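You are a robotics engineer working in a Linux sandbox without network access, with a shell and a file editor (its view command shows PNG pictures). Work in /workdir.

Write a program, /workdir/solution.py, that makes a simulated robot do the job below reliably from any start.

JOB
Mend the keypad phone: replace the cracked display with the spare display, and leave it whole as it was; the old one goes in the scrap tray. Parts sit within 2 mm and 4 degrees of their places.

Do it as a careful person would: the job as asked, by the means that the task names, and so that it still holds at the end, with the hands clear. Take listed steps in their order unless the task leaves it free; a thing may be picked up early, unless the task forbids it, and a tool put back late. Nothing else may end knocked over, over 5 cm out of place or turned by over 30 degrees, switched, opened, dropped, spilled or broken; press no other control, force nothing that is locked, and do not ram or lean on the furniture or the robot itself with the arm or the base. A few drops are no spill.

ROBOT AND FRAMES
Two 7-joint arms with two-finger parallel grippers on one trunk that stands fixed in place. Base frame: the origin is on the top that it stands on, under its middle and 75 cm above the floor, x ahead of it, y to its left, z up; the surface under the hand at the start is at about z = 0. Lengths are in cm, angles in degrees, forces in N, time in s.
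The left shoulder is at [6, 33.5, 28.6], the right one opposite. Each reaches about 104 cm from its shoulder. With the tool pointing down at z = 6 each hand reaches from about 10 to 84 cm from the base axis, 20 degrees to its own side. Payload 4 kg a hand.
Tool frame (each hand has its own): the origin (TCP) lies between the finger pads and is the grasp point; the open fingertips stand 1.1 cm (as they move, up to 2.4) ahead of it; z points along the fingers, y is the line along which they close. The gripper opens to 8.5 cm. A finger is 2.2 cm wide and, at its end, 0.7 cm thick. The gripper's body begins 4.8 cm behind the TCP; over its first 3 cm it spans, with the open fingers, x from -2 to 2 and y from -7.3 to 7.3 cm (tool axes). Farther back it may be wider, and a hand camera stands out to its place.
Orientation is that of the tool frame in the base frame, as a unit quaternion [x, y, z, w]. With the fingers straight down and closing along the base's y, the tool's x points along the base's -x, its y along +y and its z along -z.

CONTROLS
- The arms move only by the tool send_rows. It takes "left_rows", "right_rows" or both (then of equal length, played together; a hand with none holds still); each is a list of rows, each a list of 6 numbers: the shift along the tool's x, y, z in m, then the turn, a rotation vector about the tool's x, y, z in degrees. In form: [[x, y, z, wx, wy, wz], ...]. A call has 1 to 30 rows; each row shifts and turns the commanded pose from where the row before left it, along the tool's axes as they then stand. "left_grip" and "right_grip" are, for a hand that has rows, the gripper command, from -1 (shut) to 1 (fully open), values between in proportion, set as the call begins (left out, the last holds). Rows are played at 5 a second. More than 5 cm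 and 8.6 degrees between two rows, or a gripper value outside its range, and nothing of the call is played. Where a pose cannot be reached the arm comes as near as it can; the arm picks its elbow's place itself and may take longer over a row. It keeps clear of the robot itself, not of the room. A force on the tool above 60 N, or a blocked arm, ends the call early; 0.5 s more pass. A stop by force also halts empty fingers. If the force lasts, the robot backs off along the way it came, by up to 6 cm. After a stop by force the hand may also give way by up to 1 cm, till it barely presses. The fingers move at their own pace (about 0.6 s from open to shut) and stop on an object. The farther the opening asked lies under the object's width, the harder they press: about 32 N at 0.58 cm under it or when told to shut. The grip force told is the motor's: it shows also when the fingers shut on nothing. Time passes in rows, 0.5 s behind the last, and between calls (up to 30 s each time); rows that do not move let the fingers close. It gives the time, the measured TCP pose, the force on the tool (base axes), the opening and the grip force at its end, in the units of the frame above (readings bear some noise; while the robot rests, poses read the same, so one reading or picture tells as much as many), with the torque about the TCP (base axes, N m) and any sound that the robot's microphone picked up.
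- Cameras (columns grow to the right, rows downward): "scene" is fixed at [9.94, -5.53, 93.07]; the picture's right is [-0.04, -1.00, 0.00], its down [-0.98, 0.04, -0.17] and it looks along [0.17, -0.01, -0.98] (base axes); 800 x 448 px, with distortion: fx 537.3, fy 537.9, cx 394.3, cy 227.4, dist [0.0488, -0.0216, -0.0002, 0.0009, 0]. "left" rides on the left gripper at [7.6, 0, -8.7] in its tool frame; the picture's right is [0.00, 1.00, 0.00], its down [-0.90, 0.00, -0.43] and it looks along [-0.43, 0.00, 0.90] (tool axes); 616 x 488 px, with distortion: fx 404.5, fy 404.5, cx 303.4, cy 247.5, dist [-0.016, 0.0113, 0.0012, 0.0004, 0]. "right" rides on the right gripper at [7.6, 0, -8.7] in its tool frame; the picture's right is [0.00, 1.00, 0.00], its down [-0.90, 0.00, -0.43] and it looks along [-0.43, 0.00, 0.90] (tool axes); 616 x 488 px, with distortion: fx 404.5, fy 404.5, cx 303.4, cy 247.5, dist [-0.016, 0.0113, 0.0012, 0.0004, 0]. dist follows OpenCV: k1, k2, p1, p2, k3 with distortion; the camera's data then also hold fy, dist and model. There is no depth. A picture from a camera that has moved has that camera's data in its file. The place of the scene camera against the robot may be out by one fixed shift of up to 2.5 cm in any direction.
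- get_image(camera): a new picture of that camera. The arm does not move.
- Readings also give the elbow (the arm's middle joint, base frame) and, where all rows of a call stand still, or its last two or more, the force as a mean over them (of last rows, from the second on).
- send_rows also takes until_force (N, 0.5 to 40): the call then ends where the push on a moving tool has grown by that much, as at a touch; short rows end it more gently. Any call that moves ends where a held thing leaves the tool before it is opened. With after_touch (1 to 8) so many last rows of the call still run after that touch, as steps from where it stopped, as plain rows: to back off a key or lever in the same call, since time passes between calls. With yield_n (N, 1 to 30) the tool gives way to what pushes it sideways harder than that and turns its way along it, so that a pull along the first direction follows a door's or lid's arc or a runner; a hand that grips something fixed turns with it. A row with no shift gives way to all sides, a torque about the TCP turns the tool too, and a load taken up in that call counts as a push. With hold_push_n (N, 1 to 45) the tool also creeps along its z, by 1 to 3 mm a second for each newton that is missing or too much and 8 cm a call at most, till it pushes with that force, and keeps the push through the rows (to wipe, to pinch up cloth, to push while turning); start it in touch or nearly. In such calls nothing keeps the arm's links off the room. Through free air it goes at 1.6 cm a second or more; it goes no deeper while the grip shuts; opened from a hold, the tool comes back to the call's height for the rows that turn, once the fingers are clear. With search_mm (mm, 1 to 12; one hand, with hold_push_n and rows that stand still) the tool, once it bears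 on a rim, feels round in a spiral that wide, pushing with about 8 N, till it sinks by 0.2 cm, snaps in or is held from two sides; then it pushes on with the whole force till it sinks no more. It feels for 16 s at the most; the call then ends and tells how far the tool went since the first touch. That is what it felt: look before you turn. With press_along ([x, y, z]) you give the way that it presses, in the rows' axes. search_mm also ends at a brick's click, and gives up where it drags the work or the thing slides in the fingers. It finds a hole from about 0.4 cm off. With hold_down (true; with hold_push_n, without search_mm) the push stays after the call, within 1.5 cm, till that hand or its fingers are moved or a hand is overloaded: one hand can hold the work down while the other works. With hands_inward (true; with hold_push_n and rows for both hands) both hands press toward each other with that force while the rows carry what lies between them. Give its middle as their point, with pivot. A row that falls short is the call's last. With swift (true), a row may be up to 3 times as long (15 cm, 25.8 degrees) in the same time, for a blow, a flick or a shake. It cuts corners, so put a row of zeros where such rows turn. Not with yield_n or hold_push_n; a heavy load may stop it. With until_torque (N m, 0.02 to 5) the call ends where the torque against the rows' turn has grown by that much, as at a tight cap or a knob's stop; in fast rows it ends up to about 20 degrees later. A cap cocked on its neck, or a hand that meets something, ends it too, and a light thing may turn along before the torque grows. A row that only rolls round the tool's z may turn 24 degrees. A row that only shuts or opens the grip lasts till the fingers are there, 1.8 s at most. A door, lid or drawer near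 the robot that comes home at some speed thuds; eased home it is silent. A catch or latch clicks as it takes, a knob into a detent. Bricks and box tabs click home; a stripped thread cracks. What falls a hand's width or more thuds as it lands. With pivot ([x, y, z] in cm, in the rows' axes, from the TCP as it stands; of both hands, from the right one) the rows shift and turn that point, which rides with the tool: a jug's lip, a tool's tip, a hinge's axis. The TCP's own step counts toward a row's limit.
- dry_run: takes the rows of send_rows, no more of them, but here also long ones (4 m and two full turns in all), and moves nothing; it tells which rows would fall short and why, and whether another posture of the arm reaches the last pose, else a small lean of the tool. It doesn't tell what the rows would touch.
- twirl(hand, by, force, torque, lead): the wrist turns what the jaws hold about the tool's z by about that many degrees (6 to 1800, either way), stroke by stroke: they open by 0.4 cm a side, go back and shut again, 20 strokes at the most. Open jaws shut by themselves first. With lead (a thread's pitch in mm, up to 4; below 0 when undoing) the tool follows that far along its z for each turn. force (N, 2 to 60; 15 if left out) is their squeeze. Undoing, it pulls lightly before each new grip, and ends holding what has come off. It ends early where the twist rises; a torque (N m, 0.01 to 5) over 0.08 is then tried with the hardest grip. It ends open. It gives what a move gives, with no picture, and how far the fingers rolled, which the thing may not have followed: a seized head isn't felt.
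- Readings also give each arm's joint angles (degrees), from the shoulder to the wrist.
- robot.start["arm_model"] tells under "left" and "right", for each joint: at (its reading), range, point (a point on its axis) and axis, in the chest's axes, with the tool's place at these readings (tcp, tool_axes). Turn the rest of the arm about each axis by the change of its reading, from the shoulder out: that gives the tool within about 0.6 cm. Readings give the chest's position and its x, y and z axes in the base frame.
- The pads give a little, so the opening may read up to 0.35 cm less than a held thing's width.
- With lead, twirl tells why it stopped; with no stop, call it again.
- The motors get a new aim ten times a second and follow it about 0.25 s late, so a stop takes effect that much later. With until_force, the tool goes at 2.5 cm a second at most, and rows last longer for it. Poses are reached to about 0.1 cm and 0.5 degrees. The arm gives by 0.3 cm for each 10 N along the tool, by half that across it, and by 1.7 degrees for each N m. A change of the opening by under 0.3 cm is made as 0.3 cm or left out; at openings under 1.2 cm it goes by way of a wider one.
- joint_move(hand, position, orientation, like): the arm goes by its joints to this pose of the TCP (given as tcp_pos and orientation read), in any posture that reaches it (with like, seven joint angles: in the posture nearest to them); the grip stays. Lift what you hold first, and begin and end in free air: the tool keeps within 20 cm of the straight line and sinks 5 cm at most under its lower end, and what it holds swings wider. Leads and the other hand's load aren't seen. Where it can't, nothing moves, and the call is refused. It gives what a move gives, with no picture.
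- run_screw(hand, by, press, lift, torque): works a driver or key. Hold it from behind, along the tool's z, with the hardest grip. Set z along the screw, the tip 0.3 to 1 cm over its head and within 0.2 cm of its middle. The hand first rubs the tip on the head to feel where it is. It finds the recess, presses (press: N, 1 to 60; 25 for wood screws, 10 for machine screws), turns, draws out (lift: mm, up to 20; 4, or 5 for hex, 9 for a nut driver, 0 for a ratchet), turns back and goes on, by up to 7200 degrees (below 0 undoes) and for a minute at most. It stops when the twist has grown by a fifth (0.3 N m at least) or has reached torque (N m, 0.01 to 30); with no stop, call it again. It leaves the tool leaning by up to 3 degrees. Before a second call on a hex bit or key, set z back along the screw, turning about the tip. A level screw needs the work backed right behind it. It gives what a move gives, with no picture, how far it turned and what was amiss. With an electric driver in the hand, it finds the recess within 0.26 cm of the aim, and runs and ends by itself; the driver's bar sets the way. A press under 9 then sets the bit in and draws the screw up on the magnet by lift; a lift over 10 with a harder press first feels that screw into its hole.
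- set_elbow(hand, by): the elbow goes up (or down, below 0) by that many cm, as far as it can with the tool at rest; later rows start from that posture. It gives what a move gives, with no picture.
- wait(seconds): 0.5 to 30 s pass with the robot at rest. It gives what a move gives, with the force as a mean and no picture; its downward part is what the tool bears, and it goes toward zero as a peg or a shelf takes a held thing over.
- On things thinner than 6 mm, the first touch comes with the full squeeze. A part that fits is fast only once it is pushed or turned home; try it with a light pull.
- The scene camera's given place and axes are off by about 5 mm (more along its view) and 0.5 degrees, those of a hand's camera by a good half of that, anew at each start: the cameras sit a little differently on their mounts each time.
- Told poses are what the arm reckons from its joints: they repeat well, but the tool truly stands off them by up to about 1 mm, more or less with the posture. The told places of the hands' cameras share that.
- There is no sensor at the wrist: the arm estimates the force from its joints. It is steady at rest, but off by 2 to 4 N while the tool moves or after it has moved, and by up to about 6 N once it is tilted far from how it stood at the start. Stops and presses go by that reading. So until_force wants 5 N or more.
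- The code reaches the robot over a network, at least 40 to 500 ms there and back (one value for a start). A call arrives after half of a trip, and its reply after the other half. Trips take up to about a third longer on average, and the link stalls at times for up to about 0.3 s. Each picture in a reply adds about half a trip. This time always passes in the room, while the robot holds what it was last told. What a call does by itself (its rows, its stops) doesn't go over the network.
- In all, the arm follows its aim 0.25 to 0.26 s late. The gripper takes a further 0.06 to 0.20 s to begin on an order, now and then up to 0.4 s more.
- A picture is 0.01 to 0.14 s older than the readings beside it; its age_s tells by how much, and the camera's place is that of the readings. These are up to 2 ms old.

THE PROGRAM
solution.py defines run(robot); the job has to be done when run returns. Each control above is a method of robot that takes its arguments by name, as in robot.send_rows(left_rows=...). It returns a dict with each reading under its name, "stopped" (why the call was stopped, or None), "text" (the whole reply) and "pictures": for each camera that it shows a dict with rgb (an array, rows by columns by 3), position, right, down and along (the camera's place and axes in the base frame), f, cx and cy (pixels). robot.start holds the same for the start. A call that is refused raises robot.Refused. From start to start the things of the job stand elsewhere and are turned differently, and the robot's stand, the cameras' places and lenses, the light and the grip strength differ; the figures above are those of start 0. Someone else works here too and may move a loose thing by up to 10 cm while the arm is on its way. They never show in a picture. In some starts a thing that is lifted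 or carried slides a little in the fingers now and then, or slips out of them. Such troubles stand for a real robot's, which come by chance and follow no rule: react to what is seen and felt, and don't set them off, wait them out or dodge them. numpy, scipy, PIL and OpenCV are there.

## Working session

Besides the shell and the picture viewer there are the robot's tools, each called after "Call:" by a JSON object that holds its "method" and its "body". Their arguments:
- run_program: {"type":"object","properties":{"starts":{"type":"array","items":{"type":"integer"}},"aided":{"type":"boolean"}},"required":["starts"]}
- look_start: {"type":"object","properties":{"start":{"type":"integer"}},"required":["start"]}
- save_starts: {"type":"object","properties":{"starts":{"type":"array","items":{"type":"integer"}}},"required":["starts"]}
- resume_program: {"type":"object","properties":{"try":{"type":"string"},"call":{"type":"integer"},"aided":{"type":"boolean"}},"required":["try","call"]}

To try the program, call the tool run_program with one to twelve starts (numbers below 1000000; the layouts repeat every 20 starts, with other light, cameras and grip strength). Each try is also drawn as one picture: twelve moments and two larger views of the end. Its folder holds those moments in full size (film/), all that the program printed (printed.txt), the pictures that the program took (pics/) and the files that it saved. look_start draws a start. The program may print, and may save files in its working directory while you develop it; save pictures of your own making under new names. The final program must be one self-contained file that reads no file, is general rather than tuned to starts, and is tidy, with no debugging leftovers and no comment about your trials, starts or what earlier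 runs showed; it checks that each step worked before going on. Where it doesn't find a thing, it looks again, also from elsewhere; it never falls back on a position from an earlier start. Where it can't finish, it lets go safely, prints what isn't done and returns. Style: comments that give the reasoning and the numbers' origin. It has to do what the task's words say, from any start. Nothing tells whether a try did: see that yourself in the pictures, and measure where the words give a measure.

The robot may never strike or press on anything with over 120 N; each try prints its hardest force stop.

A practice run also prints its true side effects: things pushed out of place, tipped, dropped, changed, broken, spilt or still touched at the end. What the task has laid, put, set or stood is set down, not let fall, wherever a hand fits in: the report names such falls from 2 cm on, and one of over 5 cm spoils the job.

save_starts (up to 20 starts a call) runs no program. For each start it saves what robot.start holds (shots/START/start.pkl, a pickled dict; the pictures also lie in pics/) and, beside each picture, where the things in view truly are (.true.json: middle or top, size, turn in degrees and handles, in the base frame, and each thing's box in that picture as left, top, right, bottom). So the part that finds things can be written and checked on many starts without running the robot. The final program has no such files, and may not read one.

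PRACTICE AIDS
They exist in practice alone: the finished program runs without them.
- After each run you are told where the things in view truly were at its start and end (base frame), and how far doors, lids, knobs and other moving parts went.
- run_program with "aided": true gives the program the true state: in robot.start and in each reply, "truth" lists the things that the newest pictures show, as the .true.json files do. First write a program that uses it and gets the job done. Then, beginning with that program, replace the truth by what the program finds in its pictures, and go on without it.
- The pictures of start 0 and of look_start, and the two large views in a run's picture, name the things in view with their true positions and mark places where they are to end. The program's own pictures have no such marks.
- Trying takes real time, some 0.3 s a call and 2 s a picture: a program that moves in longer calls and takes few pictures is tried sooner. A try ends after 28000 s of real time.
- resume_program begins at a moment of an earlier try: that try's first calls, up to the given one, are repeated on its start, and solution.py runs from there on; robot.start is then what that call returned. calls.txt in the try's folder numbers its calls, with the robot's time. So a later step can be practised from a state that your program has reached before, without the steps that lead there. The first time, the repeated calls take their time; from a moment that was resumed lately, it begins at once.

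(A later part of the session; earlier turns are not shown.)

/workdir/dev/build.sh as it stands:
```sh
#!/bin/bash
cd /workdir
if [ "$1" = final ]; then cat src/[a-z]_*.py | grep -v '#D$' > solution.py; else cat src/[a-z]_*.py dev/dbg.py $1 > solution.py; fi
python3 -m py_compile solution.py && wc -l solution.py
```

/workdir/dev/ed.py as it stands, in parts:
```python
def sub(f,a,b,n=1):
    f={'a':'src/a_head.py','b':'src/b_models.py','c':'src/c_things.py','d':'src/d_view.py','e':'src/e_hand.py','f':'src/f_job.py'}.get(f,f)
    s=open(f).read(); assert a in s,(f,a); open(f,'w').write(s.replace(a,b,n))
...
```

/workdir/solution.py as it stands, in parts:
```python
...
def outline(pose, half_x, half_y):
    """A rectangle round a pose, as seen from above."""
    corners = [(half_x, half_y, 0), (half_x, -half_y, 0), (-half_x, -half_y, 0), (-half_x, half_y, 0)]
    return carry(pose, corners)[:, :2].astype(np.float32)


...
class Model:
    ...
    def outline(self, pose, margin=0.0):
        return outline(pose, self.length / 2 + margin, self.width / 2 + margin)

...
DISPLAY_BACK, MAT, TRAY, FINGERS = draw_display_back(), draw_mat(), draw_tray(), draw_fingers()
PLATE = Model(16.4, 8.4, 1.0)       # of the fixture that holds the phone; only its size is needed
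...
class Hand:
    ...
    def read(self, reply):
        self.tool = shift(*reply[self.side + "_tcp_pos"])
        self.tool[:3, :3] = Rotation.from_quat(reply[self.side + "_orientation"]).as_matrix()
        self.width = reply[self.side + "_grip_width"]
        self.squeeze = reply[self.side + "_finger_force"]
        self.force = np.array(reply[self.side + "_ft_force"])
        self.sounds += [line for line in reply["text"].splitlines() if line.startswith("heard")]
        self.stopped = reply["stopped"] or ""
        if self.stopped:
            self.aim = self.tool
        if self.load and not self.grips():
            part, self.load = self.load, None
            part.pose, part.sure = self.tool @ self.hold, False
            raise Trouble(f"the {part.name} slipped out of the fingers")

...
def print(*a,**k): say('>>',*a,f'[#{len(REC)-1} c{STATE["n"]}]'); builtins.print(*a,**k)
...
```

```bash
cd /workdir; sed -n 1,290p src/f_job.py
```

```text
# ------------------------------------------------------------------ the job

class Grip:
    """A way to take a part: its width there, the opening that goes round it, how far under its top
    the fingertips go, and where.  Endwise, the fingers close along the part's length."""

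    def __init__(self, width, opening, depth, place=(0, 0), endwise=False):
        self.width, self.opening, self.depth, self.endwise = width, opening, depth, endwise
        self.pose = shift(*place, tip_reach(width) - depth) @ turn(z=90 * endwise) @ DOWN    # the tool's, on the part


class Part:
    def __init__(self, name, model, seat, play, grips, presser=None, accept=lambda view, pose: True):
        self.name, self.model = name, model
        self.held_model = model                     # its looks in the grip
        self.accept = accept                        # tells it from its look-alike
        self.other_face = None                      # model and test for its underside, if that may lie up
        self.seat = shift(seat[0], 0, seat[1])      # its pose on the board
        self.play = play                            # how far to a side it can lie on its seat
        self.grips, self.grip = grips, grips[0]     # the first fits its seat; the others serve where a side is blocked
        self.presser = presser                      # if it snaps on: the opening that puts a fingertip on each side
        self.pose, self.sure = None, False          # where it was last, and whether it should still be there
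        self.state = "seated"                       # or "stowed", "scrapped", or "astray" from its grip till then
        self.heights = None                         # of its corners over the seat, as first seen in the phone
        self.misses = 0                             # failed grips in a row

    def swap_faces(self):
        (self.model, self.accept), self.other_face = self.other_face, (self.model, self.accept)
        self.held_model = self.model

    def room(self, pose, endwise=False):
        """Its outline at a pose, with half of the gap that a finger needs to either side, or the whole at its ends."""
        return outline(pose, self.model.length / 2 + (1.3 if endwise else 0.3), self.model.width / 2 + 0.7)

    def offset(self, pose):
        """For a pose in the phone's frame: its worst corner's sideways miss of the seat, and each corner's height."""
        corners = self.model.corners()[1::2]
        errors = carry(inverse(self.seat) @ pose, corners) - corners
        return abs(errors[:, :2]).max(), errors[:, 2]


CRACKED = 0.03          # cracks cover about a tenth of the broken screen
PROUD = 0.065           # a part on its seat's rim stands 1 mm high, one that has not snapped 1.4 mm
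BOARD_HEIGHT = 1.95     # over the table
CARRY, HOVER = 3.3, 4.2     # the phone's keys, the highest things about, are 2.7 high; a fall from here is short
ATTEMPTS = 12
# Points on the table to look at, one after the other, for a thing that is not where it was.
OUTLOOKS = [(28, 0), (26, 18), (26, -20), (38, 10), (38, -16), (16, 8), (16, -12), (30, 32)]


class Job:
    def __init__(self, robot):
        self.sounds = []            # since the last part was gripped
        self.left, self.right = Hand(robot, "left", self.sounds), Hand(robot, "right", self.sounds)
        self.hand = self.left       # the one at work
        # The keypad is held by its keys, just above its thin base; the displays at their very foot,
        # since the rounded fingertips ride over an edge that they overlap by less than 2 mm.
        self.cover = Part("cover", COVER, (0, 0.639), 0.11, presser=4.2,
                          grips=[Grip(5.0, 6.0, 0.62)] + [Grip(0.55, 1.55, 0.62, (-1.9, y)) for y in (-2.21, 2.21)])
        self.keypad = Part("keypad", KEYPAD, (-2.63, 0.746), 0.065,
                           grips=[Grip(3.7, 4.7, 0.36), Grip(4.5, 5.3, 0.36, endwise=True)])
        self.bezel = Part("bezel", BEZEL, (2.696, 0.443), 0.09, presser=3.3,
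                          grips=[Grip(4.3, 5.1, 0.42), Grip(5.05, 5.85, 0.42, endwise=True)])
        self.cracked = Part("cracked display", DISPLAY, (2.68, 0.42), 0.06,
                            grips=[Grip(3.6, 4.15, 0.52), Grip(4.4, 5.2, 0.42, endwise=True)],
                            accept=lambda view, pose: crack_share(view, pose) > CRACKED)
        self.spare = Part("spare display", DISPLAY, (2.68, 0.42), 0.06,
                          grips=[Grip(3.6, 4.4, 0.42), Grip(4.4, 5.2, 0.42, endwise=True)],
                          accept=lambda view, pose: crack_share(view, pose) < CRACKED)
        self.cracked.other_face = DISPLAY_BACK, is_display_back     # scrap may go into the tray either side up
        self.spare.state = "stowed"
        self.stack = [self.spare, self.bezel, self.keypad, self.cover]      # the mended phone, from the bottom
        self.phone = self.mat = self.tray = None
        self.table = 0.0
        self.overviews = []     # pictures from high up, to tell bare places by
        self.taken = []         # places that turned out not to be free

    def steps(self):
        """Each step starts from however things are, and does nothing more where it is done already."""
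        yield "find the phone, the mat and the tray", self.get_ready
        for part in self.stack[:0:-1]:
            yield f"take off the {part.name}", lambda part=part: self.take_off(part)
        yield "put the cracked display in the scrap tray", self.scrap
        for part in self.stack:
            yield f"fit the {part.name}", lambda part=part: self.put_in(part)

    # ---- looking

    def ready_hand(self):
        """Looking for things wants an empty hand whose camera's place is known."""
        if self.hand.load:
            self.stow()
        mounts = []
        for point in [] if self.hand.calibrated else OUTLOOKS:
            mount = self.hand.seen_mount(self.overview(point, 32))
            if mount is not None:
                for other in mounts:
                    if apart(mount, other)[0] < 0.08:       # two pictures agree on it
                        self.hand.mount, self.hand.calibrated = (mount + other) / 2, True
                        return
                mounts.append(mount)
        if not self.hand.calibrated:
            raise Trouble("the fingers can't be made out")

    def choose_hand(self, pose):
        """The left hand does all that it can, so that one camera sees a part before and after.  The right
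        one takes over close to the left shoulder, far from it, and past the left wrist's stop at -50 degrees."""
        hand = self.left if self.left.in_ring(pose) and yaw_of(pose) > -50 else self.right
        if hand is not self.hand:
            note("  CHANGE HANDS")  #D
            self.withdraw()
            self.hand.park()
            self.hand = hand
            hand.enter()
            self.ready_hand()

    def overview(self, point, distance):
        """A picture of a point on the table from that far above, or from as near to there as is easy to reach."""
        # The camera is 7.6 short of the TCP and 8.7 over it; at 17 degrees the point shows above the fingers.
        # Beyond x = 38 stands the leaflet.
        hand = self.hand
        target = shift(min(point[0] + 7.6 - 0.3 * distance, 38), point[1], self.table + distance - 8.7) @ DOWN
        hand.rise(self.table + 8)
        hand.go(shift(*-hand.out_of_ring(target, 26, 61)) @ target, within=1, width=OPEN)
        self.overviews.append(hand.look())
        return self.overviews[-1]

    def seek(self, name, model, near, tops, **options):
        """Look for a thing: round where it was, from two heights, and then all over the table."""
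        self.ready_hand()
        looks = [] if near is None else [(near[:2, 3], 19, 11, GOOD_MATCH), (near[:2, 3], 30, 18, SURE_MATCH)]
        # The leaflet, which shows the same parts, stands at x = 42 to 50; nothing real is behind its foot.
        farthest = 45 if near is None else max(45, near[0, 3] + 3)
        swing = 90 if model is DISPLAY_BACK else 180    # a plain rectangle is taken the way round that suits the wrist
        for point, distance, radius, least in looks + [(point, 32, 20, SURE_MATCH) for point in OUTLOOKS]:
            pose = find(self.overview(point, distance), model, shift(*point, self.table), radius, swing,
                        rises=tops, least=least, **options)
            if pose is not None and -0.7 < pose[2, 3] - self.table < 5 and tilt_of(pose) < 50 and pose[0, 3] < farthest:
                return pose
        raise Trouble(f"the {name} is nowhere to be seen")

    def seek_part(self, part):
        others = [other.pose for other in self.stack if other.state == "stowed" and other.sure and other is not part]

        def accept(view, pose):     # from afar, the keypad can pass for a cracked display
            return part.accept(view, pose) and all(apart(pose, other)[0] > 1.5 for other in others)

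        # It may lie on the table or the mat, on the ribs or the fixture's plate, or on the phone.
        tops = part.model.height + np.array([0.15, 1.05, 2.1])
        try:
            part.pose = self.seek(part.name, part.model, part.pose, tops, accept=accept)
        except Trouble:
            if part.other_face and part.state == "astray":      # it may have turned over as it fell
                part.swap_faces()
            raise
        part.sure = True

    def seek_level(self, name, model, near):
        """A big flat thing seen in part can be mistaken, so it gets a second look from right above."""
        rough = self.seek(name, model, near, [model.height], spread=LEVEL, sight=0.25)
        return levelled(self.seek(name, model, rough, [model.height], spread=LEVEL, sight=0.5))

    def hover(self, part):
        return max(self.table + HOVER, carry(part.pose, part.model.corners())[:, 2].max() + 1)

    def flat_if_possible(self, view, part, pose):
        """Beside another thing's edge, a part that lies flat on the table or the mat can seem to lean, higher up."""
        if tilt_of(pose) < 3:
            return pose
        least = max(0.85, Fit(view, part.model, pose, LOOSE, (2,)).match - 0.03)
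        sightline = pose[:3, 3] - view.camera[:3, 3]
        for ground in (0, MAT.height):
            drop = self.table + ground + part.model.height - pose[2, 3]
            sunk = levelled(shift(*sightline * drop / sightline[2]) @ pose)
            fit = max((Fit(view, part.model, sunk @ shift(x, y), (1, 1, 0.05, 0.5, 0.5, 3), (3, 2, 2))
                       for x in (-0.15, 0, 0.15) for y in (-0.15, 0, 0.15)), key=lambda fit: fit.match)
            note("    flat?", show(fit.pose), round(fit.match, 2), least)  #D
            if fit.match > least:
                return fit.pose
        return pose

    def locate(self, part):
        """Bring an open hand over a part and measure where it lies; gives the picture."""
        self.ready_hand()
        for _ in range(5):
            if not part.sure:
                self.seek_part(part)
            self.choose_hand(part.pose)
            self.hand.travel(levelled(part.pose) @ part.grip.pose, self.hover(part), part.grip.opening)
            view = self.hand.look()
            pose = find(view, part.model, part.pose, 2.0, 15, accept=part.accept)
            part.sure = pose is not None
            if part.sure:
                pose = self.flat_if_possible(view, part, pose)
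                distance, angle = apart(pose, part.pose)
                part.pose = pose
                note("  located", part.name, show(pose), truth=part.name)  #D
                if distance < 0.6 and angle < 5:
                    return view
        raise Trouble(f"the {part.name} can't be made out from close by")

    def watch_load(self, needed=True):
        """Measure how the held part lies in the fingers now; gives the picture."""
        hand, part = self.hand, self.hand.load
        view = hand.look()
        part.pose = hand.tool @ hand.hold
        pose = find(view, part.held_model, part.pose, 0.9, 6, sight=0.35)
        if pose is None:
            pose = find(view, part.held_model, part.pose, 3.0, 30, rises=(0, -0.8))
        if pose is not None:
            hand.hold, part.pose = inverse(hand.tool) @ pose, pose
        elif needed:        # setting it down by touch can do without
            raise Trouble(f"the {part.name} can't be made out in the fingers")
        note("  hold", show(hand.grip.pose @ hand.hold), hand.width, "UNSEEN" * (pose is None), truth=part.name)  #D
        return view

    def watch_phone(self, view, part):
        """Measure the phone in the picture that shows a part over it; gives the part's offset from its seat.

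        The phone has a few mm of play in its fixture, so only the phone's own features will do."""
        for near, far, right, left in part.model.solids:
            view.hide(carry(part.pose, block((near, far), (right, left), (-part.model.height / 2, 0))))
        under = [other for other in (self.bezel, self.keypad) if other.state == "seated" and other is not part]
        model = draw_board(pads=self.keypad not in under)
        for other in under:
            model.add(other.model, other.seat)
        pose = find(view, model, levelled(self.phone), 0.7, 3, LEVEL, sight=0.15)
        if pose is None:
            raise Trouble(f"the phone can't be made out under the {part.name}")
        self.phone = pose
        note("  on phone", show(inverse(part.seat) @ inverse(pose) @ part.pose), "phone", show(pose))  #D
        return part.offset(inverse(pose) @ part.pose)

    def check_seat(self, part):
        """Look at a part that lies loose; gives its miss of the seat and how far its highest corner stands proud."""
        view = self.locate(part)
        if apart(part.pose, self.phone @ part.seat)[0] > 1:
            return np.inf, np.inf
        miss, heights = self.watch_phone(view, part)
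        note("  CHECK", part.name, round(miss, 3), heights - part.heights)  #D
        return miss, (heights - part.heights).max()

    # ---- picking up and setting down

    def hindered(self, part, grip):
        """Whether a finger would come down on another thing, or on the ground beside a part that leans."""
        tool = part.pose @ grip.pose
        # A finger is 2.2 wide and about 1.1 thick; at the height of the tray's rim it is 0.7 thicker.
        fingers = [outline(tool @ shift(y=side * (grip.opening / 2 + 0.55)), 1.2, 0.55) for side in (-1, 1)]
        things = [TRAY.outline(self.tray, 0.7)]
        things += [other.model.outline(other.pose) for other in self.stack if other.state == "stowed"]
        if part.pose[2, 3] < self.table + PLATE.height + 0.2:
            things.append(PLATE.outline(self.phone))
        # Its tip lands up to 1.1 from the part's side, and has to get 0.3 under the part's top.
        return (part.model.height - 1.1 * abs(tool[2, 1]) < 0.3
                or any(overlap(finger, thing) for finger in fingers for thing in things))

    def plan_grip(self, part):
        """The grip to try next, and how far aside and how much deeper than usual; each grip gets two tries in turn."""
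        grips = part.grips[:1] if part.state == "seated" else part.grips
        if part.state == "astray":      # having fallen, it may lean on something or lie against it
            grips = sorted(grips, key=lambda grip: self.hindered(part, grip))
        rounds, index = divmod(part.misses // 2, len(grips))
        aside = (0, 0, -0.9, 0.9)[rounds % 4] * (grips[index].width > 1)
        deeper = self.hand.depth_fix
        if part.state == "astray" and part.model.height < 0.5:      # a thin part: down to what it lies on
            deeper += 0.8 if rounds or part.misses % 2 else 0.12
        return grips[index], aside, deeper

    def pick(self, part):
        """Grip a part that has just been located, and lift it."""
        hand = self.hand
        grip, aside, deeper = self.plan_grip(part)
        part.misses += 1
        # Small tilts are the fit's noise.
        target = (part.pose if tilt_of(part.pose) > 3 else levelled(part.pose)) @ grip.pose @ shift(aside)
        if grip.endwise and hand is self.right:     # each wrist turns farther one way
            target = target @ turn(z=180)
        if grip is not part.grip:
            hand.travel(target, self.hover(part), grip.opening)
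        hand.go(target @ shift(z=-grip.depth - 0.4), step=1.0, within=0.15)
        hand.move(target @ shift(z=deeper), step=0.12, touch=TOUCH)
        note("  at grip", part.grips.index(grip), aside, deeper, show(inverse(target) @ hand.tool), bool(hand.stopped), hand.force)  #D
        if grip.depth + (inverse(target) @ hand.tool)[2, 3] < 0.25:
            self.taken.append(outline(part.pose, 1, 1))
            part.misses += part.misses % 2      # no second try of this grip
            raise Trouble(f"a finger landed on something beside the {part.name}")
        hand.grip = grip
        hand.set_width(max(grip.width - 0.75, 0))       # 0.6 under its width gives the full squeeze
        note("  gripped", hand.width, hand.squeeze, hand.force)  #D
```

```bash
cd /workdir; sed -n 291,560p src/f_job.py; cat dev/dbg.py
```

```text
        if not hand.grips() or hand.width > grip.width + 0.3:
            if part.state != "astray":      # too high, they ride over the part; too deep, they catch what is under it
                hand.depth_fix = np.clip(hand.depth_fix + (-0.08 if hand.grips() else 0.08), -0.16, 0.16)
            hand.set_width(grip.opening)
            raise Trouble(f"the fingers closed badly on the {part.name}")
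        hand.load, hand.hold = part, inverse(hand.tool) @ part.pose
        part.state, part.misses = "astray", 0
        self.sounds.clear()
        if part.pose[2, 3] < self.table + 1:
            self.slide_clear(PLATE, self.phone)
            self.slide_clear(TRAY, self.tray)
        hand.move(shift(z=1.0) @ hand.aim, step=0.25)       # slowly: a snapped part lets go with a jerk
        hand.rise(self.table + CARRY)
        if part is self.keypad:
            part.held_model = draw_squeezed_keypad(hand.squeeze, grip.endwise)
        self.watch_load(needed=False)

    def slide_clear(self, thing, pose):
        """Draw the held part away from the plate (it stands on feet) or the tray (it has a lip) by the shortest way."""
        hand = self.hand
        corners = carry(inverse(pose) @ hand.tool @ hand.hold, hand.load.model.corners())[:, :2]
        signs = np.sign(corners.mean(axis=0))
        depths = np.array([thing.length, thing.width]) / 2 + 0.5 - (corners * signs).min(axis=0)
        axis = depths.argmin()
        if 0 < depths[axis] < 3:    # any farther in, it lies in the tray
            way = pose[:2, axis] * signs[axis] * depths[axis]
            hand.move(shift(*way, 0.1) @ hand.aim, step=0.2, touch=2 * TOUCH)

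    def fetch(self, part):
        if self.hand.load is not part:
            view = self.locate(part)
            if part.heights is None:        # the fit's own errors, up to 0.8 mm, are the same when it is put back
                part.heights = self.watch_phone(view, part)[1].clip(-0.08, 0.08)
                if part is self.cracked:
                    self.spare.heights = part.heights
                note("  first heights", part.heights)  #D
            self.pick(part)

    def release(self):
        part, self.hand.load = self.hand.load, None
        part.pose, part.sure = self.hand.tool @ self.hand.hold, True
        self.hand.set_width(self.hand.grip.opening)

    def lower(self, target):
        """Lower the hand till its load rests; tells whether that was at the target's height."""
        hand = self.hand
        ground = carry(target @ hand.hold, hand.load.model.corners())[:, 2].min()
        first = hand.lifted(target, ground)     # fingertips that stand out under the load may land first
        touched = hand.move(shift(z=0.5) @ first, step=0.4, touch=TOUCH)
        touched = touched or hand.move(shift(z=-0.6) @ target, step=0.12, touch=TOUCH)
        note("  lowered", touched, show(inverse(target) @ hand.tool), hand.force)  #D
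        return touched and target[2, 3] - 0.3 < hand.tool[2, 3] < first[2, 3] + 0.3

    def free_place(self, part):
        """Where a part can wait: on the mat if there is room in reach, or else on the table by the phone."""
        hand = self.hand
        # The ribs take three parts side by side; a short part lies across two ribs.
        rib_x = RIBS[1] if part is self.cover else (RIBS[1] + RIBS[2]) / 2
        grounds = [self.mat @ shift(rib_x, y, RIB_HEIGHT) for y in (5.2, -6.6, -0.9)]
        grounds += [self.mat @ shift(-6.6, y) for y in (5, 1)]      # the flat, clear of the spare's stand
        on_mat = len(grounds)
        level = shift(*self.phone[:2, 3], self.table) @ turn(z=yaw_of(self.phone))
        grounds += sorted((level @ shift(x, y) for x in range(-12, 9) for y in range(-20, 25)),
                          key=lambda pose: apart(pose, level)[0])
        blocked = [PLATE.outline(level, 0.8), TRAY.outline(self.tray, 1.2)] + self.taken
        blocked += [other.room(other.pose) for other in self.stack + [self.cracked] if other is not part]
        for wary in (True, False):      # failing a place that was seen to be bare, the touch on the way down will tell
            for index, ground in enumerate(grounds):
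                place, room = ground @ shift(z=part.model.height), part.room(ground, hand.grip.endwise)
                if (not any(overlap(room, other) for other in blocked)
                        and (index < on_mat or not wary or any(
                            is_bare(view, ground, part.model.length / 2 + 0.5, part.model.width / 2 + 1.2)
                            for view in self.overviews))
                        and hand.in_ring(place) and hand.reaches(place @ inverse(hand.hold))):
                    return place
        raise Trouble(f"there is no free place for the {part.name}")

    def stow(self):
        """Set the held part down, away from the phone, and see where it lies."""
        hand, part = self.hand, self.hand.load
        place = self.free_place(part)
        hand.travel(place @ inverse(hand.hold), self.table + CARRY)
        self.watch_load(needed=False)       # it may have slid on the way
        hand.travel(place @ inverse(hand.hold), self.table + CARRY)
        if not self.lower(place @ inverse(hand.hold)):
            self.taken.append(outline(place, 1, 1))
            raise Trouble(f"the place for the {part.name} was not as expected")
        self.release()
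        self.locate(part)
        part.state = "stowed"

    # ---- the steps

    def get_ready(self):
        if self.phone is not None:
            return
        # The hands start close over the standing leaflet (26.5 high): up first, then back.
        self.right.rise(33)
        self.right.park()
        self.left.rise(33)
        self.left.enter()
        self.seek_part(self.cover)
        self.mat = self.seek_level("parts mat", MAT, None)
        self.spare.pose = self.mat @ shift(-5.5, -4.5)      # the mat's stand for a spare part
        self.seek_part(self.spare)
        self.tray = self.seek_level("scrap tray", TRAY, None)
        self.locate(self.cover)
        self.phone = levelled(self.cover.pose) @ inverse(self.cover.seat)
        self.table = self.phone[2, 3] - BOARD_HEIGHT
        for part in (self.keypad, self.bezel, self.cracked):
            part.pose, part.sure = self.phone @ part.seat, True
        note("mat", show(self.mat), "tray", show(self.tray), "spare", show(self.spare.pose), "table", self.table)  #D

    def take_off(self, part):
        if part.state != "stowed":
            self.fetch(part)
            self.stow()

    def check_tray(self):
        """Find the tray anew; tells whether the cracked display lies in it, at least two thirds in sight."""
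        self.tray = self.seek_level("scrap tray", TRAY, self.tray)
        note("  area in tray", area_in_tray(self.overviews[-1], self.tray))  #D
        if self.cracked.state != "seated" and area_in_tray(self.overviews[-1], self.tray) > 11:
            self.cracked.state = "scrapped"
        return self.cracked.state == "scrapped"

    def scrap(self):
        part = self.cracked
        if self.check_tray():
            return
        self.fetch(part)
        for _ in range(4):
            self.hand.travel(self.tray_target(), self.table + CARRY)
            tray = find(self.watch_load(needed=False), TRAY, self.tray, 11, 90, LEVEL, sight=0.2)
            if tray is None:
                raise Trouble("the scrap tray is not where it was")
            shifted, self.tray = apart(tray, self.tray)[0], levelled(tray)
            if shifted < 1:
                break
        if not self.lower(self.tray_target()):
            raise Trouble("the display did not come to rest on the tray's floor")
        self.release()
        if not self.check_tray():
            raise Trouble("the cracked display is not in the tray")

    def tray_target(self):
        """The tool's pose that has the held part on the tray's floor, 0.4 over the table."""
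        hand = self.hand
        # Half turned along the arm, the hand keeps its camera clear of the other arm's foot.  Where the tray
        # is too far or too near, it leans, so that the wrist (33 up the tool) stays within easy reach.
        x, y = self.tray[:2, 3] - hand.shoulder
        lean_x, lean_y = np.degrees(hand.out_of_ring(self.tray, 27, 66) / 33)
        place = shift(*self.tray[:2, 3], -10) @ turn(lean_y, -lean_x) @ turn(z=np.degrees(np.arctan2(y, x)) / 2)
        return hand.lifted(place @ inverse(hand.hold), self.table + 0.4)

    def put_in(self, part):
        """Bring a part onto its seat, from wherever it is, and see that it sits as low as at first."""
        for other in self.stack[:self.stack.index(part):-1]:
            self.take_off(other)
        miss = proud = np.inf
        if self.hand.load is not part:
            miss, proud = self.check_seat(part)
        if miss > part.play + 0.04 or proud > (0.3 if part.presser else PROUD):
            if self.hand.load is not part:
                self.pick(part)
            self.insert(part)
            miss, proud = self.check_seat(part)
        for force in (24, 32) if part.presser else ():
            if miss < part.play + 0.04 and proud < 0.3 and not self.snapped():
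                self.press(part, force)
                miss, proud = self.check_seat(part)
        # After a snap the picture only has to rule out a gross fault.
        if miss > part.play + 0.04 or proud > (2 * PROUD if part.presser and self.snapped() else PROUD):
            raise Trouble(f"the {part.name} is not down on its seat")
        part.state = "seated"
        if part is self.keypad:     # it serves as a mark for the cover, wherever in its play it has come to lie
            lies = inverse(self.phone) @ part.pose
            part.seat = shift(*lies[:2, 3], part.seat[2, 3]) @ turn(z=yaw_of(lies))

    def snapped(self):
        return any("snap" in sound for sound in self.sounds)

    def insert(self, part):
        """Set the held part into its seat, and let go."""
        hand = self.hand

        def over_seat(height):
            return self.phone @ part.seat @ shift(z=height) @ inverse(hand.hold)

        def check_hold():
            slid = part.grip.pose @ hand.hold
            if apart(slid, np.eye(4))[1] > 7 or abs(slid[0, 3]) > 0.25 * part.model.length or abs(slid[2, 3]) > 0.25:
                self.stow()
                raise Trouble(f"the {part.name} needs a new grip")

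        check_hold()
        hand.travel(over_seat(0), self.table + CARRY)
        self.watch_phone(self.watch_load(), part)
        check_hold()
        for attempt in range(8):
            hand.move(over_seat(0.7), step=0.4, touch=8)
            if attempt == 0:
                self.watch_phone(self.watch_load(), part)
                hand.move(over_seat(0.6), touch=8)
            # On a slow way straight down the arm keeps to its line within about 0.2 mm.
            hand.move(over_seat(-0.6), step=0.1, touch=TOUCH)
            miss, heights = self.watch_phone(self.watch_load(), part)
            note("  TOUCH", part.name, round(miss, 3), heights, bool(hand.stopped))  #D
            # A snap part rests 1.5 mm high.  Beside a display, the fingertips land first, on its seat's rim.
            if miss < 0.8 * part.play + 0.004 * attempt and heights.mean() < (0.55 if part is self.spare else 0.27):
                break
        else:
            raise Trouble(f"the {part.name} won't go onto its seat")
        if part.presser:
            hand.move(shift(z=-1.4) @ hand.aim, step=0.1, touch=24 if part is self.cover else 18)
            note("  pushed", show(inverse(self.phone @ part.seat) @ hand.tool @ hand.hold))  #D
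        self.release()

    def press(self, part, force):
        """Press a part home with a fingertip on each of its sides."""
        hand = self.hand
        top = levelled(part.pose) @ shift(z=tip_reach(part.presser)) @ DOWN
        hand.go(shift(z=0.6) @ top, step=1.0, width=part.presser)
        hand.move(shift(z=-2.0) @ top, step=0.1, touch=force)
        note("  pressed", force, show(inverse(self.phone @ part.seat) @ hand.tool @ shift(z=tip_reach(hand.width)) @ DOWN))  #D

    # ---- the end

    def put_away(self):
        if self.hand.load:
            self.stow()

    def let_go(self):
        """The last resort for a part that is still held: straight down till it rests."""
        if self.hand.load:
            self.hand.move(shift(z=-6) @ self.hand.aim, step=0.15, touch=TOUCH)
            self.release()

    def withdraw(self):
        self.hand.rise(self.table + 8)
        self.hand.enter()


def run(robot):
    job = Job(robot)
    steps = list(job.steps())
    done, failures = 0, [0] * len(steps)
    while done < len(steps) and max(failures) < ATTEMPTS:
        name, step = steps[done]
        note("STEP", name)  #D
        try:
            step()
            done += 1
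        except Trouble as trouble:
            print(f"{name}: {trouble}")
            failures[done] += 1
            if failures[done] % 3 == 0 and done > 0:    # the fault may lie with the part underneath
                done -= 1
    for step in (job.put_away, job.let_go, job.withdraw):
        try:
            step()
        except Trouble as trouble:
            print(f"at the end: {trouble}")
    if done < len(steps):
        print(f"Not done: gave up trying to {steps[failures.index(ATTEMPTS)][0]}.")
        print("Not in the phone:", ", ".join(part.name for part in job.stack if part.state != "seated") or "nothing")
        print("The cracked display is", "in" if job.cracked.state == "scrapped" else "not in", "the scrap tray.")
    else:
        print("The phone is whole again with the spare display, and the cracked one is in the scrap tray.")

# ---- development wrapper
import pickle, traceback
np.set_printoptions(precision=3,suppress=True,linewidth=220)
def show(T): return np.r_[T[:3,3],angles(T)].round(3)
REC=[]; STATE={'truth':None,'n':0,'t':0,'known':{}}
NAMES={'cover':'phone cover','bezel':'display bezel'}
import builtins
LOG=[]
def say(*a): LOG.append(' '.join(map(str,a)))
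def print(*a,**k): say('>>',*a,f'[#{len(REC)-1} c{STATE["n"]}]'); builtins.print(*a,**k)
def note(*a,view=None,hand=None,model=None,fits=None,truth=None):
    if hand is not None:
        REC.append(dict(pic=view.picture,camera=view.camera.copy(),tool=hand.tool.copy(),w=hand.width,free=view.free>0,truth=STATE['truth'],finds=[],call=STATE['n'])); return
    if fits is not None:
        if REC: REC[-1]['finds'].append((next((k for k in('COVER','KEYPAD','BEZEL','DISPLAY','MAT','TRAY') if globals()[k].length==model.length),'PHONE'),[(f.pose,f.match,f.sight) for f in fits[:3]]))
        a=(f'    #{len(REC)-1} c{STATE["n"]}',REC[-1]['finds'][-1][0],*a[1:])
    if truth and STATE['truth']:
        a+=tuple(f"TRUE {x['centre']} {x['yaw']+90:.0f} t{x['tilt']}" for x in STATE['truth'] if x['name']==NAMES.get(truth,truth))
    if a and a[0]=='STEP': a+=(f"[call {STATE['n']} t {STATE['t']}]",)
    say(*a)
class Spy:
    def __init__(s,r): s.r=r; s.start=r.start; s.Refused=r.Refused
    def __getattr__(s,k):
        f=getattr(s.r,k)
        def call(**kw):
            o=f(**kw); STATE['n']+=1; STATE['t']=o.get('t',STATE['t'])
            for l in o.get('text','').splitlines():
                if l.startswith('heard'): say('    <',l,'>')
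            t=o.get('truth')
            if t is not None and k=='get_image':
                STATE['truth']=t=t['things'] if isinstance(t,dict) else t
                for x in t:
                    if x['name'] in('parts mat','scrap tray','leaflet') and x['centre'][1]<35:
                        p=STATE['known'].get(x['name'])
                        if p and np.hypot(p[0]-x['centre'][0],p[1]-x['centre'][1])>.3: print('  !! MOVED',x['name'],p,x['centre'],x['yaw'])
                        STATE['known'][x['name']]=x['centre']
            return o
        return call
_run=run
def run(robot):
    try: _run(Spy(robot))
    except Exception: traceback.print_exc(file=__import__('sys').stdout)
    for r in REC: r['free']=np.packbits(r['free'])
    pickle.dump(REC,open('rec.pkl','wb'))
    open('log.txt','w').write('\n'.join(LOG)+'\n')
    print('END calls',STATE['n'],'pictures',len(REC),'t',STATE['t'])
```

```bash
cd /workdir; cat runs/035_start101/log.txt | cut -c1-200 | sed -n '275,330p'; grep -c "finger landed" runs/03[0-5]*/log.txt | grep -v ':0'; for r in runs/03[125]*; do echo $r $(grep "located bezel" $r/log.txt | sed -n 2p | cut -c1-70); done
```

```text
    #50 c185 BEZEL ['0.85/0.83', '0.85/0.83', '0.40/0.82']
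  hold [ 0.001  0.12   0.068 -0.668 -1.376  0.579] 4.99  TRUE [33.6, 3.0, 3.6] 0 t1
      mv [-0.004 -0.004 -0.008 -0.093 -0.086  0.041] err [0.023 0.006 0.03  0.243 0.179 0.012] [ 0.4 -0.1 -0.9] 
      mv [ 0.023 -0.066  2.79  -0.073 -0.054 -0.004] err [-0.028  0.048 -0.029 -0.003 -0.223 -0.153] [-1.   1.2  0.8] 
      mv [ 0.024 -0.044  1.258  0.001  0.067  0.046] err [-0.036  0.045 -0.719  0.323 -0.064  0.009] [-1.3  0.1  0.6] STOP
  lowered True [-0.029  0.03  -0.119  0.323 -0.064  0.009] [-1.3  0.1  0.6]
      mv [-0.063  0.077 -4.195 -0.08   0.083 -0.08 ] err [ 0.    -0.031  0.046 -0.406  0.245 -0.076] [-0.8 -1.5 -1.5] 
      mv [-0.13   0.036  0.064  1.437 -0.533 89.524] err [ 0.002  0.049  0.1   -0.     0.229 -0.024] [-0.5 -1.3 -0.6] 
    #51 c192 BEZEL ['0.96/1.00', '0.96/1.00', '0.96/1.00']
  located bezel [33.887  3.01   0.303 -0.35  -0.566 -0.32 ] TRUE [33.6, 3.0, 0.2] 0 t0
>> fit the bezel: the bezel needs a new grip [#51 c192]
STEP fit the bezel [call 192 t 251.4]
      mv [-0.066 -0.046 -0.03  -0.    -0.069  0.419] err [-0.003  0.02  -0.02   0.001  0.229 -0.093] [-0.3 -1.1 -1.3] 
    #52 c194 BEZEL ['0.98/1.00', '0.98/1.00', '0.98/1.00']
  located bezel [33.867  3.023  0.32  -0.021 -0.596 -0.266] TRUE [33.6, 3.0, 0.2] 0 t0
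      mv [ 0.017  0.007  3.314 -0.    -0.069 -0.028] err [-0.003 -0.013  0.042 -0.114  0.229 -0.037] [-0.8  0.3  1. ] 
      mv [ 0.     0.003  0.807  0.034 -0.069  0.011] err [-0.033  0.047  0.002  0.001  0.229 -0.037] [-0.8  2.2  3.5] 
  at grip 0 0 0.0 [-0.033  0.047  0.002  0.001  0.229 -0.037] False [-0.8  2.2  3.5]
  gripped 4.29 23.4 [-1.   2.5  4.1]
      mv [ 0.001 -0.    -1.    -0.     0.     0.   ] err [-0.033 -0.017  0.082  0.     0.046 -0.026] [0.1 0.9 0.8] 
      mv [-0.02  -0.012 -2.48   0.     0.032 -0.018] err [ 0.02  -0.01   0.027  0.     0.115  0.   ] [0.8 0.2 0.5] 
    #53 c200 BEZEL ['0.73/0.79', '0.73/0.79', '0.72/0.79']
  hold [ 0.008 -0.009  0.005  0.098 -0.6   -0.034] 4.29  TRUE [33.5, 3.0, 3.6] 0 t0
      mv [ 2.306 -8.009  0.062  0.046  0.534 -0.367] err [-0.055  0.053  0.002  0.186 -0.109 -0.09 ] [-0.8  1.7  0.9] 
    #54 c202 BEZEL ['0.94/0.79', '0.94/0.79', '0.70/0.79']
  hold [-0.012  0.004  0.031 -0.326 -0.    -0.11 ] 4.29  TRUE [31.3, -5.0, 3.6] 0 t1
    #54 c202 PHONE ['0.86/1.00', '0.86/1.00', '0.86/1.00']
  on phone [-0.017  0.066  1.376 -0.621  0.492  0.042] phone [28.908 -5.001  1.923  0.065  0.08   0.078]
      mv [-0.046 -0.047  0.677 -0.49  -0.57  -0.025] err [ 0.02   0.075 -0.015  0.162 -0.08  -0.271] [-1.6  0.5  0.9] 
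    #55 c204 BEZEL ['0.96/0.79', '0.96/0.79', '0.96/0.79']
  hold [-0.033  0.001  0.063 -0.048  0.153 -0.037] 4.29  TRUE [31.3, -4.9, 2.9] 0 t0
    #55 c204 PHONE ['0.98/0.98', '0.98/0.96', '0.98/0.96']
  on phone [-0.024  0.081  0.763  0.143  0.168  0.157] phone [28.896 -5.025  1.904  0.038 -0.015  0.265]
      mv [-0.005 -0.025  0.151  0.257 -0.224 -0.033] err [-0.041  0.086 -0.053 -0.144  0.168 -0.156] [-1.5  0.1  0.8] 
      mv [ 0.014 -0.028  1.216  0.043 -0.05   0.047] err [-0.043  0.066 -0.743 -0.144  0.168 -0.156] [-1.7 -0.1  1.7] STOP
    #56 c207 BEZEL ['0.98/0.79', '0.98/0.79', '0.98/0.79']
  hold [-0.015 -0.005  0.038 -0.063 -0.025  0.003] 4.29  TRUE [31.3, -5.0, 2.3] 0 t0
    #56 c207 PHONE ['0.99/0.90', '0.99/0.90', '0.99/0.90']
  on phone [ 0.031  0.014  0.123  0.152 -0.039  0.11 ] phone [28.918 -4.978  1.9    0.013  0.014  0.351]
  TOUCH bezel 0.036 [0.116 0.127 0.119 0.131] True
    < heard: snap >
      mv [ 0.    -0.006  1.4    0.     0.    -0.   ] err [ 0.02  -0.035 -1.22   0.001 -0.229 -0.   ] [-2.2 -1.3  1. ] STOP
  pushed [ 0.018 -0.026 -0.057  0.152 -0.268  0.11 ]
      mv [-0.019  0.009 -2.218 -0.    -0.    -0.   ] err [-0.02  -0.02  -0.052 -0.    -0.    -0.   ] [ 1.2 -0.2 -0.9] 
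      mv [ 0.024  0.008  0.033  0.228  0.23  -0.003] err [-0.008 -0.002 -0.04   0.114  0.115  0.118] [ 1.3  0.  -0.6] 
    #57 c212 BEZEL ['0.98/1.00', '0.98/1.00', '0.98/1.00']
  located bezel [31.592 -4.993  2.368  0.23  -0.005  0.349] TRUE [31.3, -5.0, 2.2] 0 t0
    #57 c212 PHONE ['0.86/1.00', '0.86/1.00', '0.86/1.00']
  on phone [-0.005 -0.002  0.001  0.205 -0.099  0.154] phone [28.9   -4.999  1.929  0.025  0.094  0.195]
  CHECK bezel 0.011 [-0.002 -0.005  0.009  0.006]
STEP fit the keypad [call 212 t 274.4]
      mv [-0.562 15.859 -0.069 -0.033 -0.036 -4.486] err [-0.02   0.095  0.042  0.124 -0.224  0.212] [-0.2  0.3 -0.3] 
    #58 c214 KEYPAD ['0.98/1.00', '0.98/1.00', '0.98/1.00']
  located keypad [32.157 10.899  1.717 -0.12  -0.316  4.874] TRUE [32.0, 10.9, 1.4] 5 t0
      mv [-0.073 -0.009  1.894 -0.037  0.067 -0.025] err [-0.042 -0.013  0.005 -0.005  0.115  0.287] [-0.5  0.9  0.4] 
      mv [ 0.012  0.004  0.758  0.001 -0.034 -0.086] err [-0.043  0.007  0.005  0.     0.     0.287] [-0.4  0.2  0.3] 
runs/030_start68/log.txt:1
runs/031_start73/log.txt:1
runs/035_start101/log.txt:2
runs/031_start68 located bezel [ 29.943 -13.019 0.324 0.15 -0.04 -0.058] TRUE
runs/031_start73 located bezel [ 29.864 -13.102 0.374 -0.052 0.321 0.036] TRUE
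runs/031_start78 located bezel [ 28.886 -12.943 0.31 0.068 -0.332 0.264] TRUE
runs/031_start84 located bezel [29.083 12.701 1.371 0.228 -0.205 0.01 ] TRUE [28.7
runs/031_start86 located bezel [ 31.139 10.836 1.374 0.087 -0.541 -25.404] TRUE
runs/031_start87 located bezel [35.425 9.569 1.335 0.016 -0.294 -1.454] TRUE [35.2
runs/031_start88 located bezel [ 29.819 -13.013 0.361 -0.318 -0.154 0.315] TRUE
runs/031_start90 located bezel [ 30.113 12.673 1.351 0.069 -0.247 -31.059] TRUE
runs/031_start92 located bezel [22.209 12.91 0.627 -0.042 -0.466 14.93 ] TRUE [21.9
runs/031_start93 located bezel [ 29.855 -12.921 0.264 0.109 -0.841 0.088] TRUE
runs/031_start94 located bezel [32.554 9.687 1.367 0.041 -0.308 -6.737] TRUE [32.2
runs/031_start97 located bezel [ 28.82 20.424 0.679 -0.043 -0.011 -15.801] TRUE
runs/032_start100 located bezel [36.17 15.599 1.385 -0.084 -0.011 4.065] TRUE [35.9
runs/032_start101 located bezel [31.596 16.591 1.353 0.054 -0.003 4.773] TRUE [31.3
runs/032_start102 located bezel [36.5 5.665 0.642 -0.056 -0.445 23.013] TRUE [36.2
runs/032_start103 located bezel [34.56 14.688 1.35 0.025 0.327 -2.636] TRUE [34.3
runs/032_start104 located bezel [29.199 12.732 1.376 0.078 -0.333 -0.099] TRUE [28.9
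runs/032_start105 located bezel [29.391 12.945 1.382 0.118 -0.422 17.008] TRUE [29.0
runs/032_start106 located bezel [ 31.093 10.693 1.365 0.002 -0.056 -25.18 ] TRUE
runs/032_start107 located bezel [24.617 15.735 0.686 0.052 -0.262 -1.699] TRUE [24.2
runs/032_start108 located bezel [ 17.791 -12.955 0.318 -0.124 0.44 -0.318] TRUE
runs/032_start109 located bezel [18.234 10.634 0.635 0.019 -0.034 3.49 ] TRUE [18.0
runs/032_start110 located bezel [ 25.93 -12.948 0.354 -0.269 -0.23 -0.023] TRUE
runs/032_start111 located bezel [ 17.721 10.653 0.669 -0.147 -0.493 -12.776] TRUE
runs/035_start101 located bezel [28.723 2.953 0.351 -0.247 -0.552 0.319] TRUE [28.4
runs/035_start109 located bezel [29.611 9.341 1.374 -0.167 -0.263 3.574] TRUE [29.3
runs/035_start112 located bezel [33.414 13.77 1.385 0.008 0.046 12.216] TRUE [33.1
runs/035_start113 located bezel [ 29.873 -12.958 0.375 -0.207 0.915 0.022] TRUE
runs/035_start114 located bezel [32.516 9.748 1.297 0.176 -0.175 -7.007] TRUE [32.3
runs/035_start115 located bezel [35.396 14.65 1.356 0.306 -0.032 -5.028] TRUE [35.1
runs/035_start116 located bezel [38.627 15.046 1.381 0.29 -0.183 -0.06 ] TRUE [38.3
runs/035_start117 located bezel [ 28.816 20.427 0.681 0.105 -0.159 -15.669] TRUE
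runs/035_start118 located bezel [31.112 15.742 1.381 -0.01 -0.346 9.088] TRUE [30.8
runs/035_start119 located bezel [ 29.972 6.433 1.357 -0.14 0.256 -32.937] TRUE
runs/035_start120 located bezel [36.344 15.683 1.349 0.072 -0.113 4.686] TRUE [36.0
runs/035_start121 located bezel [31.586 16.6 1.385 0.043 -0.41 4.687] TRUE [31.3
```

```bash
cd /workdir; cat dev/v.py; python3 dev/v.py 035_start101 41 42 46 2>&1 | tail -3
```

```text
# usage: v.py run k [k...]  -> /tmp/a.png with best fits overlaid
exec(open('/workdir/dev/use.py').read())
R=rec(sys.argv[1]); ims=[]
raw='raw' in sys.argv; full='full' in sys.argv
for k in [int(a) for a in sys.argv[2:] if a.lstrip('-').isdigit()]:
    e=R[k]; v=rview(e)
    items=[(model_of(n),f[0][0]) for n,f in e['finds'] if f]
    print(k,[(n,show(f[0][0]),round(f[0][1],2)) for n,f in e['finds'] if f])
    if raw: ims.append(e['pic']['rgb'])
    else: ims.append(overlay(v,items,1 if full else 3,crop=not full))
sheet(ims,min(len(ims),2 if len(ims)<=4 else 3),1,'/tmp/a.png')
41 [('BEZEL', array([28.716,  2.922,  0.35 , -0.313, -0.288,  0.287]), np.float64(0.88))]
42 [('BEZEL', array([28.743,  2.953,  0.341, -0.063, -0.409,  0.195]), np.float64(0.96))]
46 [('BEZEL', array([23.85 ,  2.939,  0.342, -0.285, -0.728, -0.317]), np.float64(0.98))]
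```

```bash
cd /workdir; cat dev/ed.py; python3 - <<'E'
exec(open('/workdir/dev/ed.py').read())
sub('f','''        blocked = [PLATE.outline(level, 0.8), TRAY.outline(self.tray, 1.2)] + self.taken
''','''        # An open finger reaches 0.8 beyond a part's room; the phone may lie a few mm off the middle of its plate.
        blocked = [PLATE.outline(level, 1.3), TRAY.outline(self.tray, 1.2)] + self.taken
''')
E
dev/build.sh final; awk 'length>120{print FILENAME": "FNR": "length}' solution.py; grep -n "note(\|show(\|dbg\|pickle\|open(" solution.py; python3 -m pyflakes solution.py 2>&1 | head; python3 -m pycodestyle --max-line-length=120 solution.py 2>&1 | head
```

```text
def sub(f,a,b,n=1):
    f={'a':'src/a_head.py','b':'src/b_models.py','c':'src/c_things.py','d':'src/d_view.py','e':'src/e_hand.py','f':'src/f_job.py'}.get(f,f)
    s=open(f).read(); assert a in s,(f,a); open(f,'w').write(s.replace(a,b,n))
def between(f,a,b,new):
    f={'a':'src/a_head.py','b':'src/b_models.py','c':'src/c_things.py','d':'src/d_view.py','e':'src/e_hand.py','f':'src/f_job.py'}.get(f,f)
    s=open(f).read(); i=s.index(a); j=s.index(b,i) if b else len(s); open(f,'w').write(s[:i]+new+s[j:])
1231 solution.py
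python3.13: No module named pyflakes
python3.13: No module named pycodestyle
```

```bash
cd /workdir; python3 - <<'E'
import ast,re,collections
s=open('solution.py').read(); t=ast.parse(s)
names=collections.Counter(re.findall(r'[A-Za-z_]\w*',re.sub(r'#.*','',s)))
for n in ast.walk(t):
    if isinstance(n,(ast.FunctionDef,ast.ClassDef)) and names[n.name]<2: print('def',n.name)
    if isinstance(n,ast.Name) and isinstance(n.ctx,ast.Store) and names[n.id]<2: print('var',n.id,n.lineno)
    if isinstance(n,ast.Attribute) and isinstance(n.ctx,ast.Store):
        if not any(isinstance(m,ast.Attribute) and isinstance(m.ctx,ast.Load) and m.attr==n.attr for m in ast.walk(t)): print('attr',n.attr,n.lineno)
for f in ast.walk(t):
    if isinstance(f,ast.FunctionDef):
        st={n.id for n in ast.walk(f) if isinstance(n,ast.Name) and isinstance(n.ctx,ast.Store)}|{a.arg for a in f.args.args}
        ld={n.id for n in ast.walk(f) if isinstance(n,ast.Name) and isinstance(n.ctx,ast.Load)}
        if st-ld-{'_','self'}: print(f.name,st-ld-{'_','self'})
E
```

```text
def run
attr force 567
```

```bash
cd /workdir; python3 - <<'E'
exec(open('/workdir/dev/ed.py').read())
sub('e','''        self.force = np.array(reply[self.side + "_ft_force"])
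''','''        self.force = np.array(reply[self.side + "_ft_force"])  #D
''')
E
dev/build.sh final; grep -n "\.force\b" solution.py
```

```text
1230 solution.py
```

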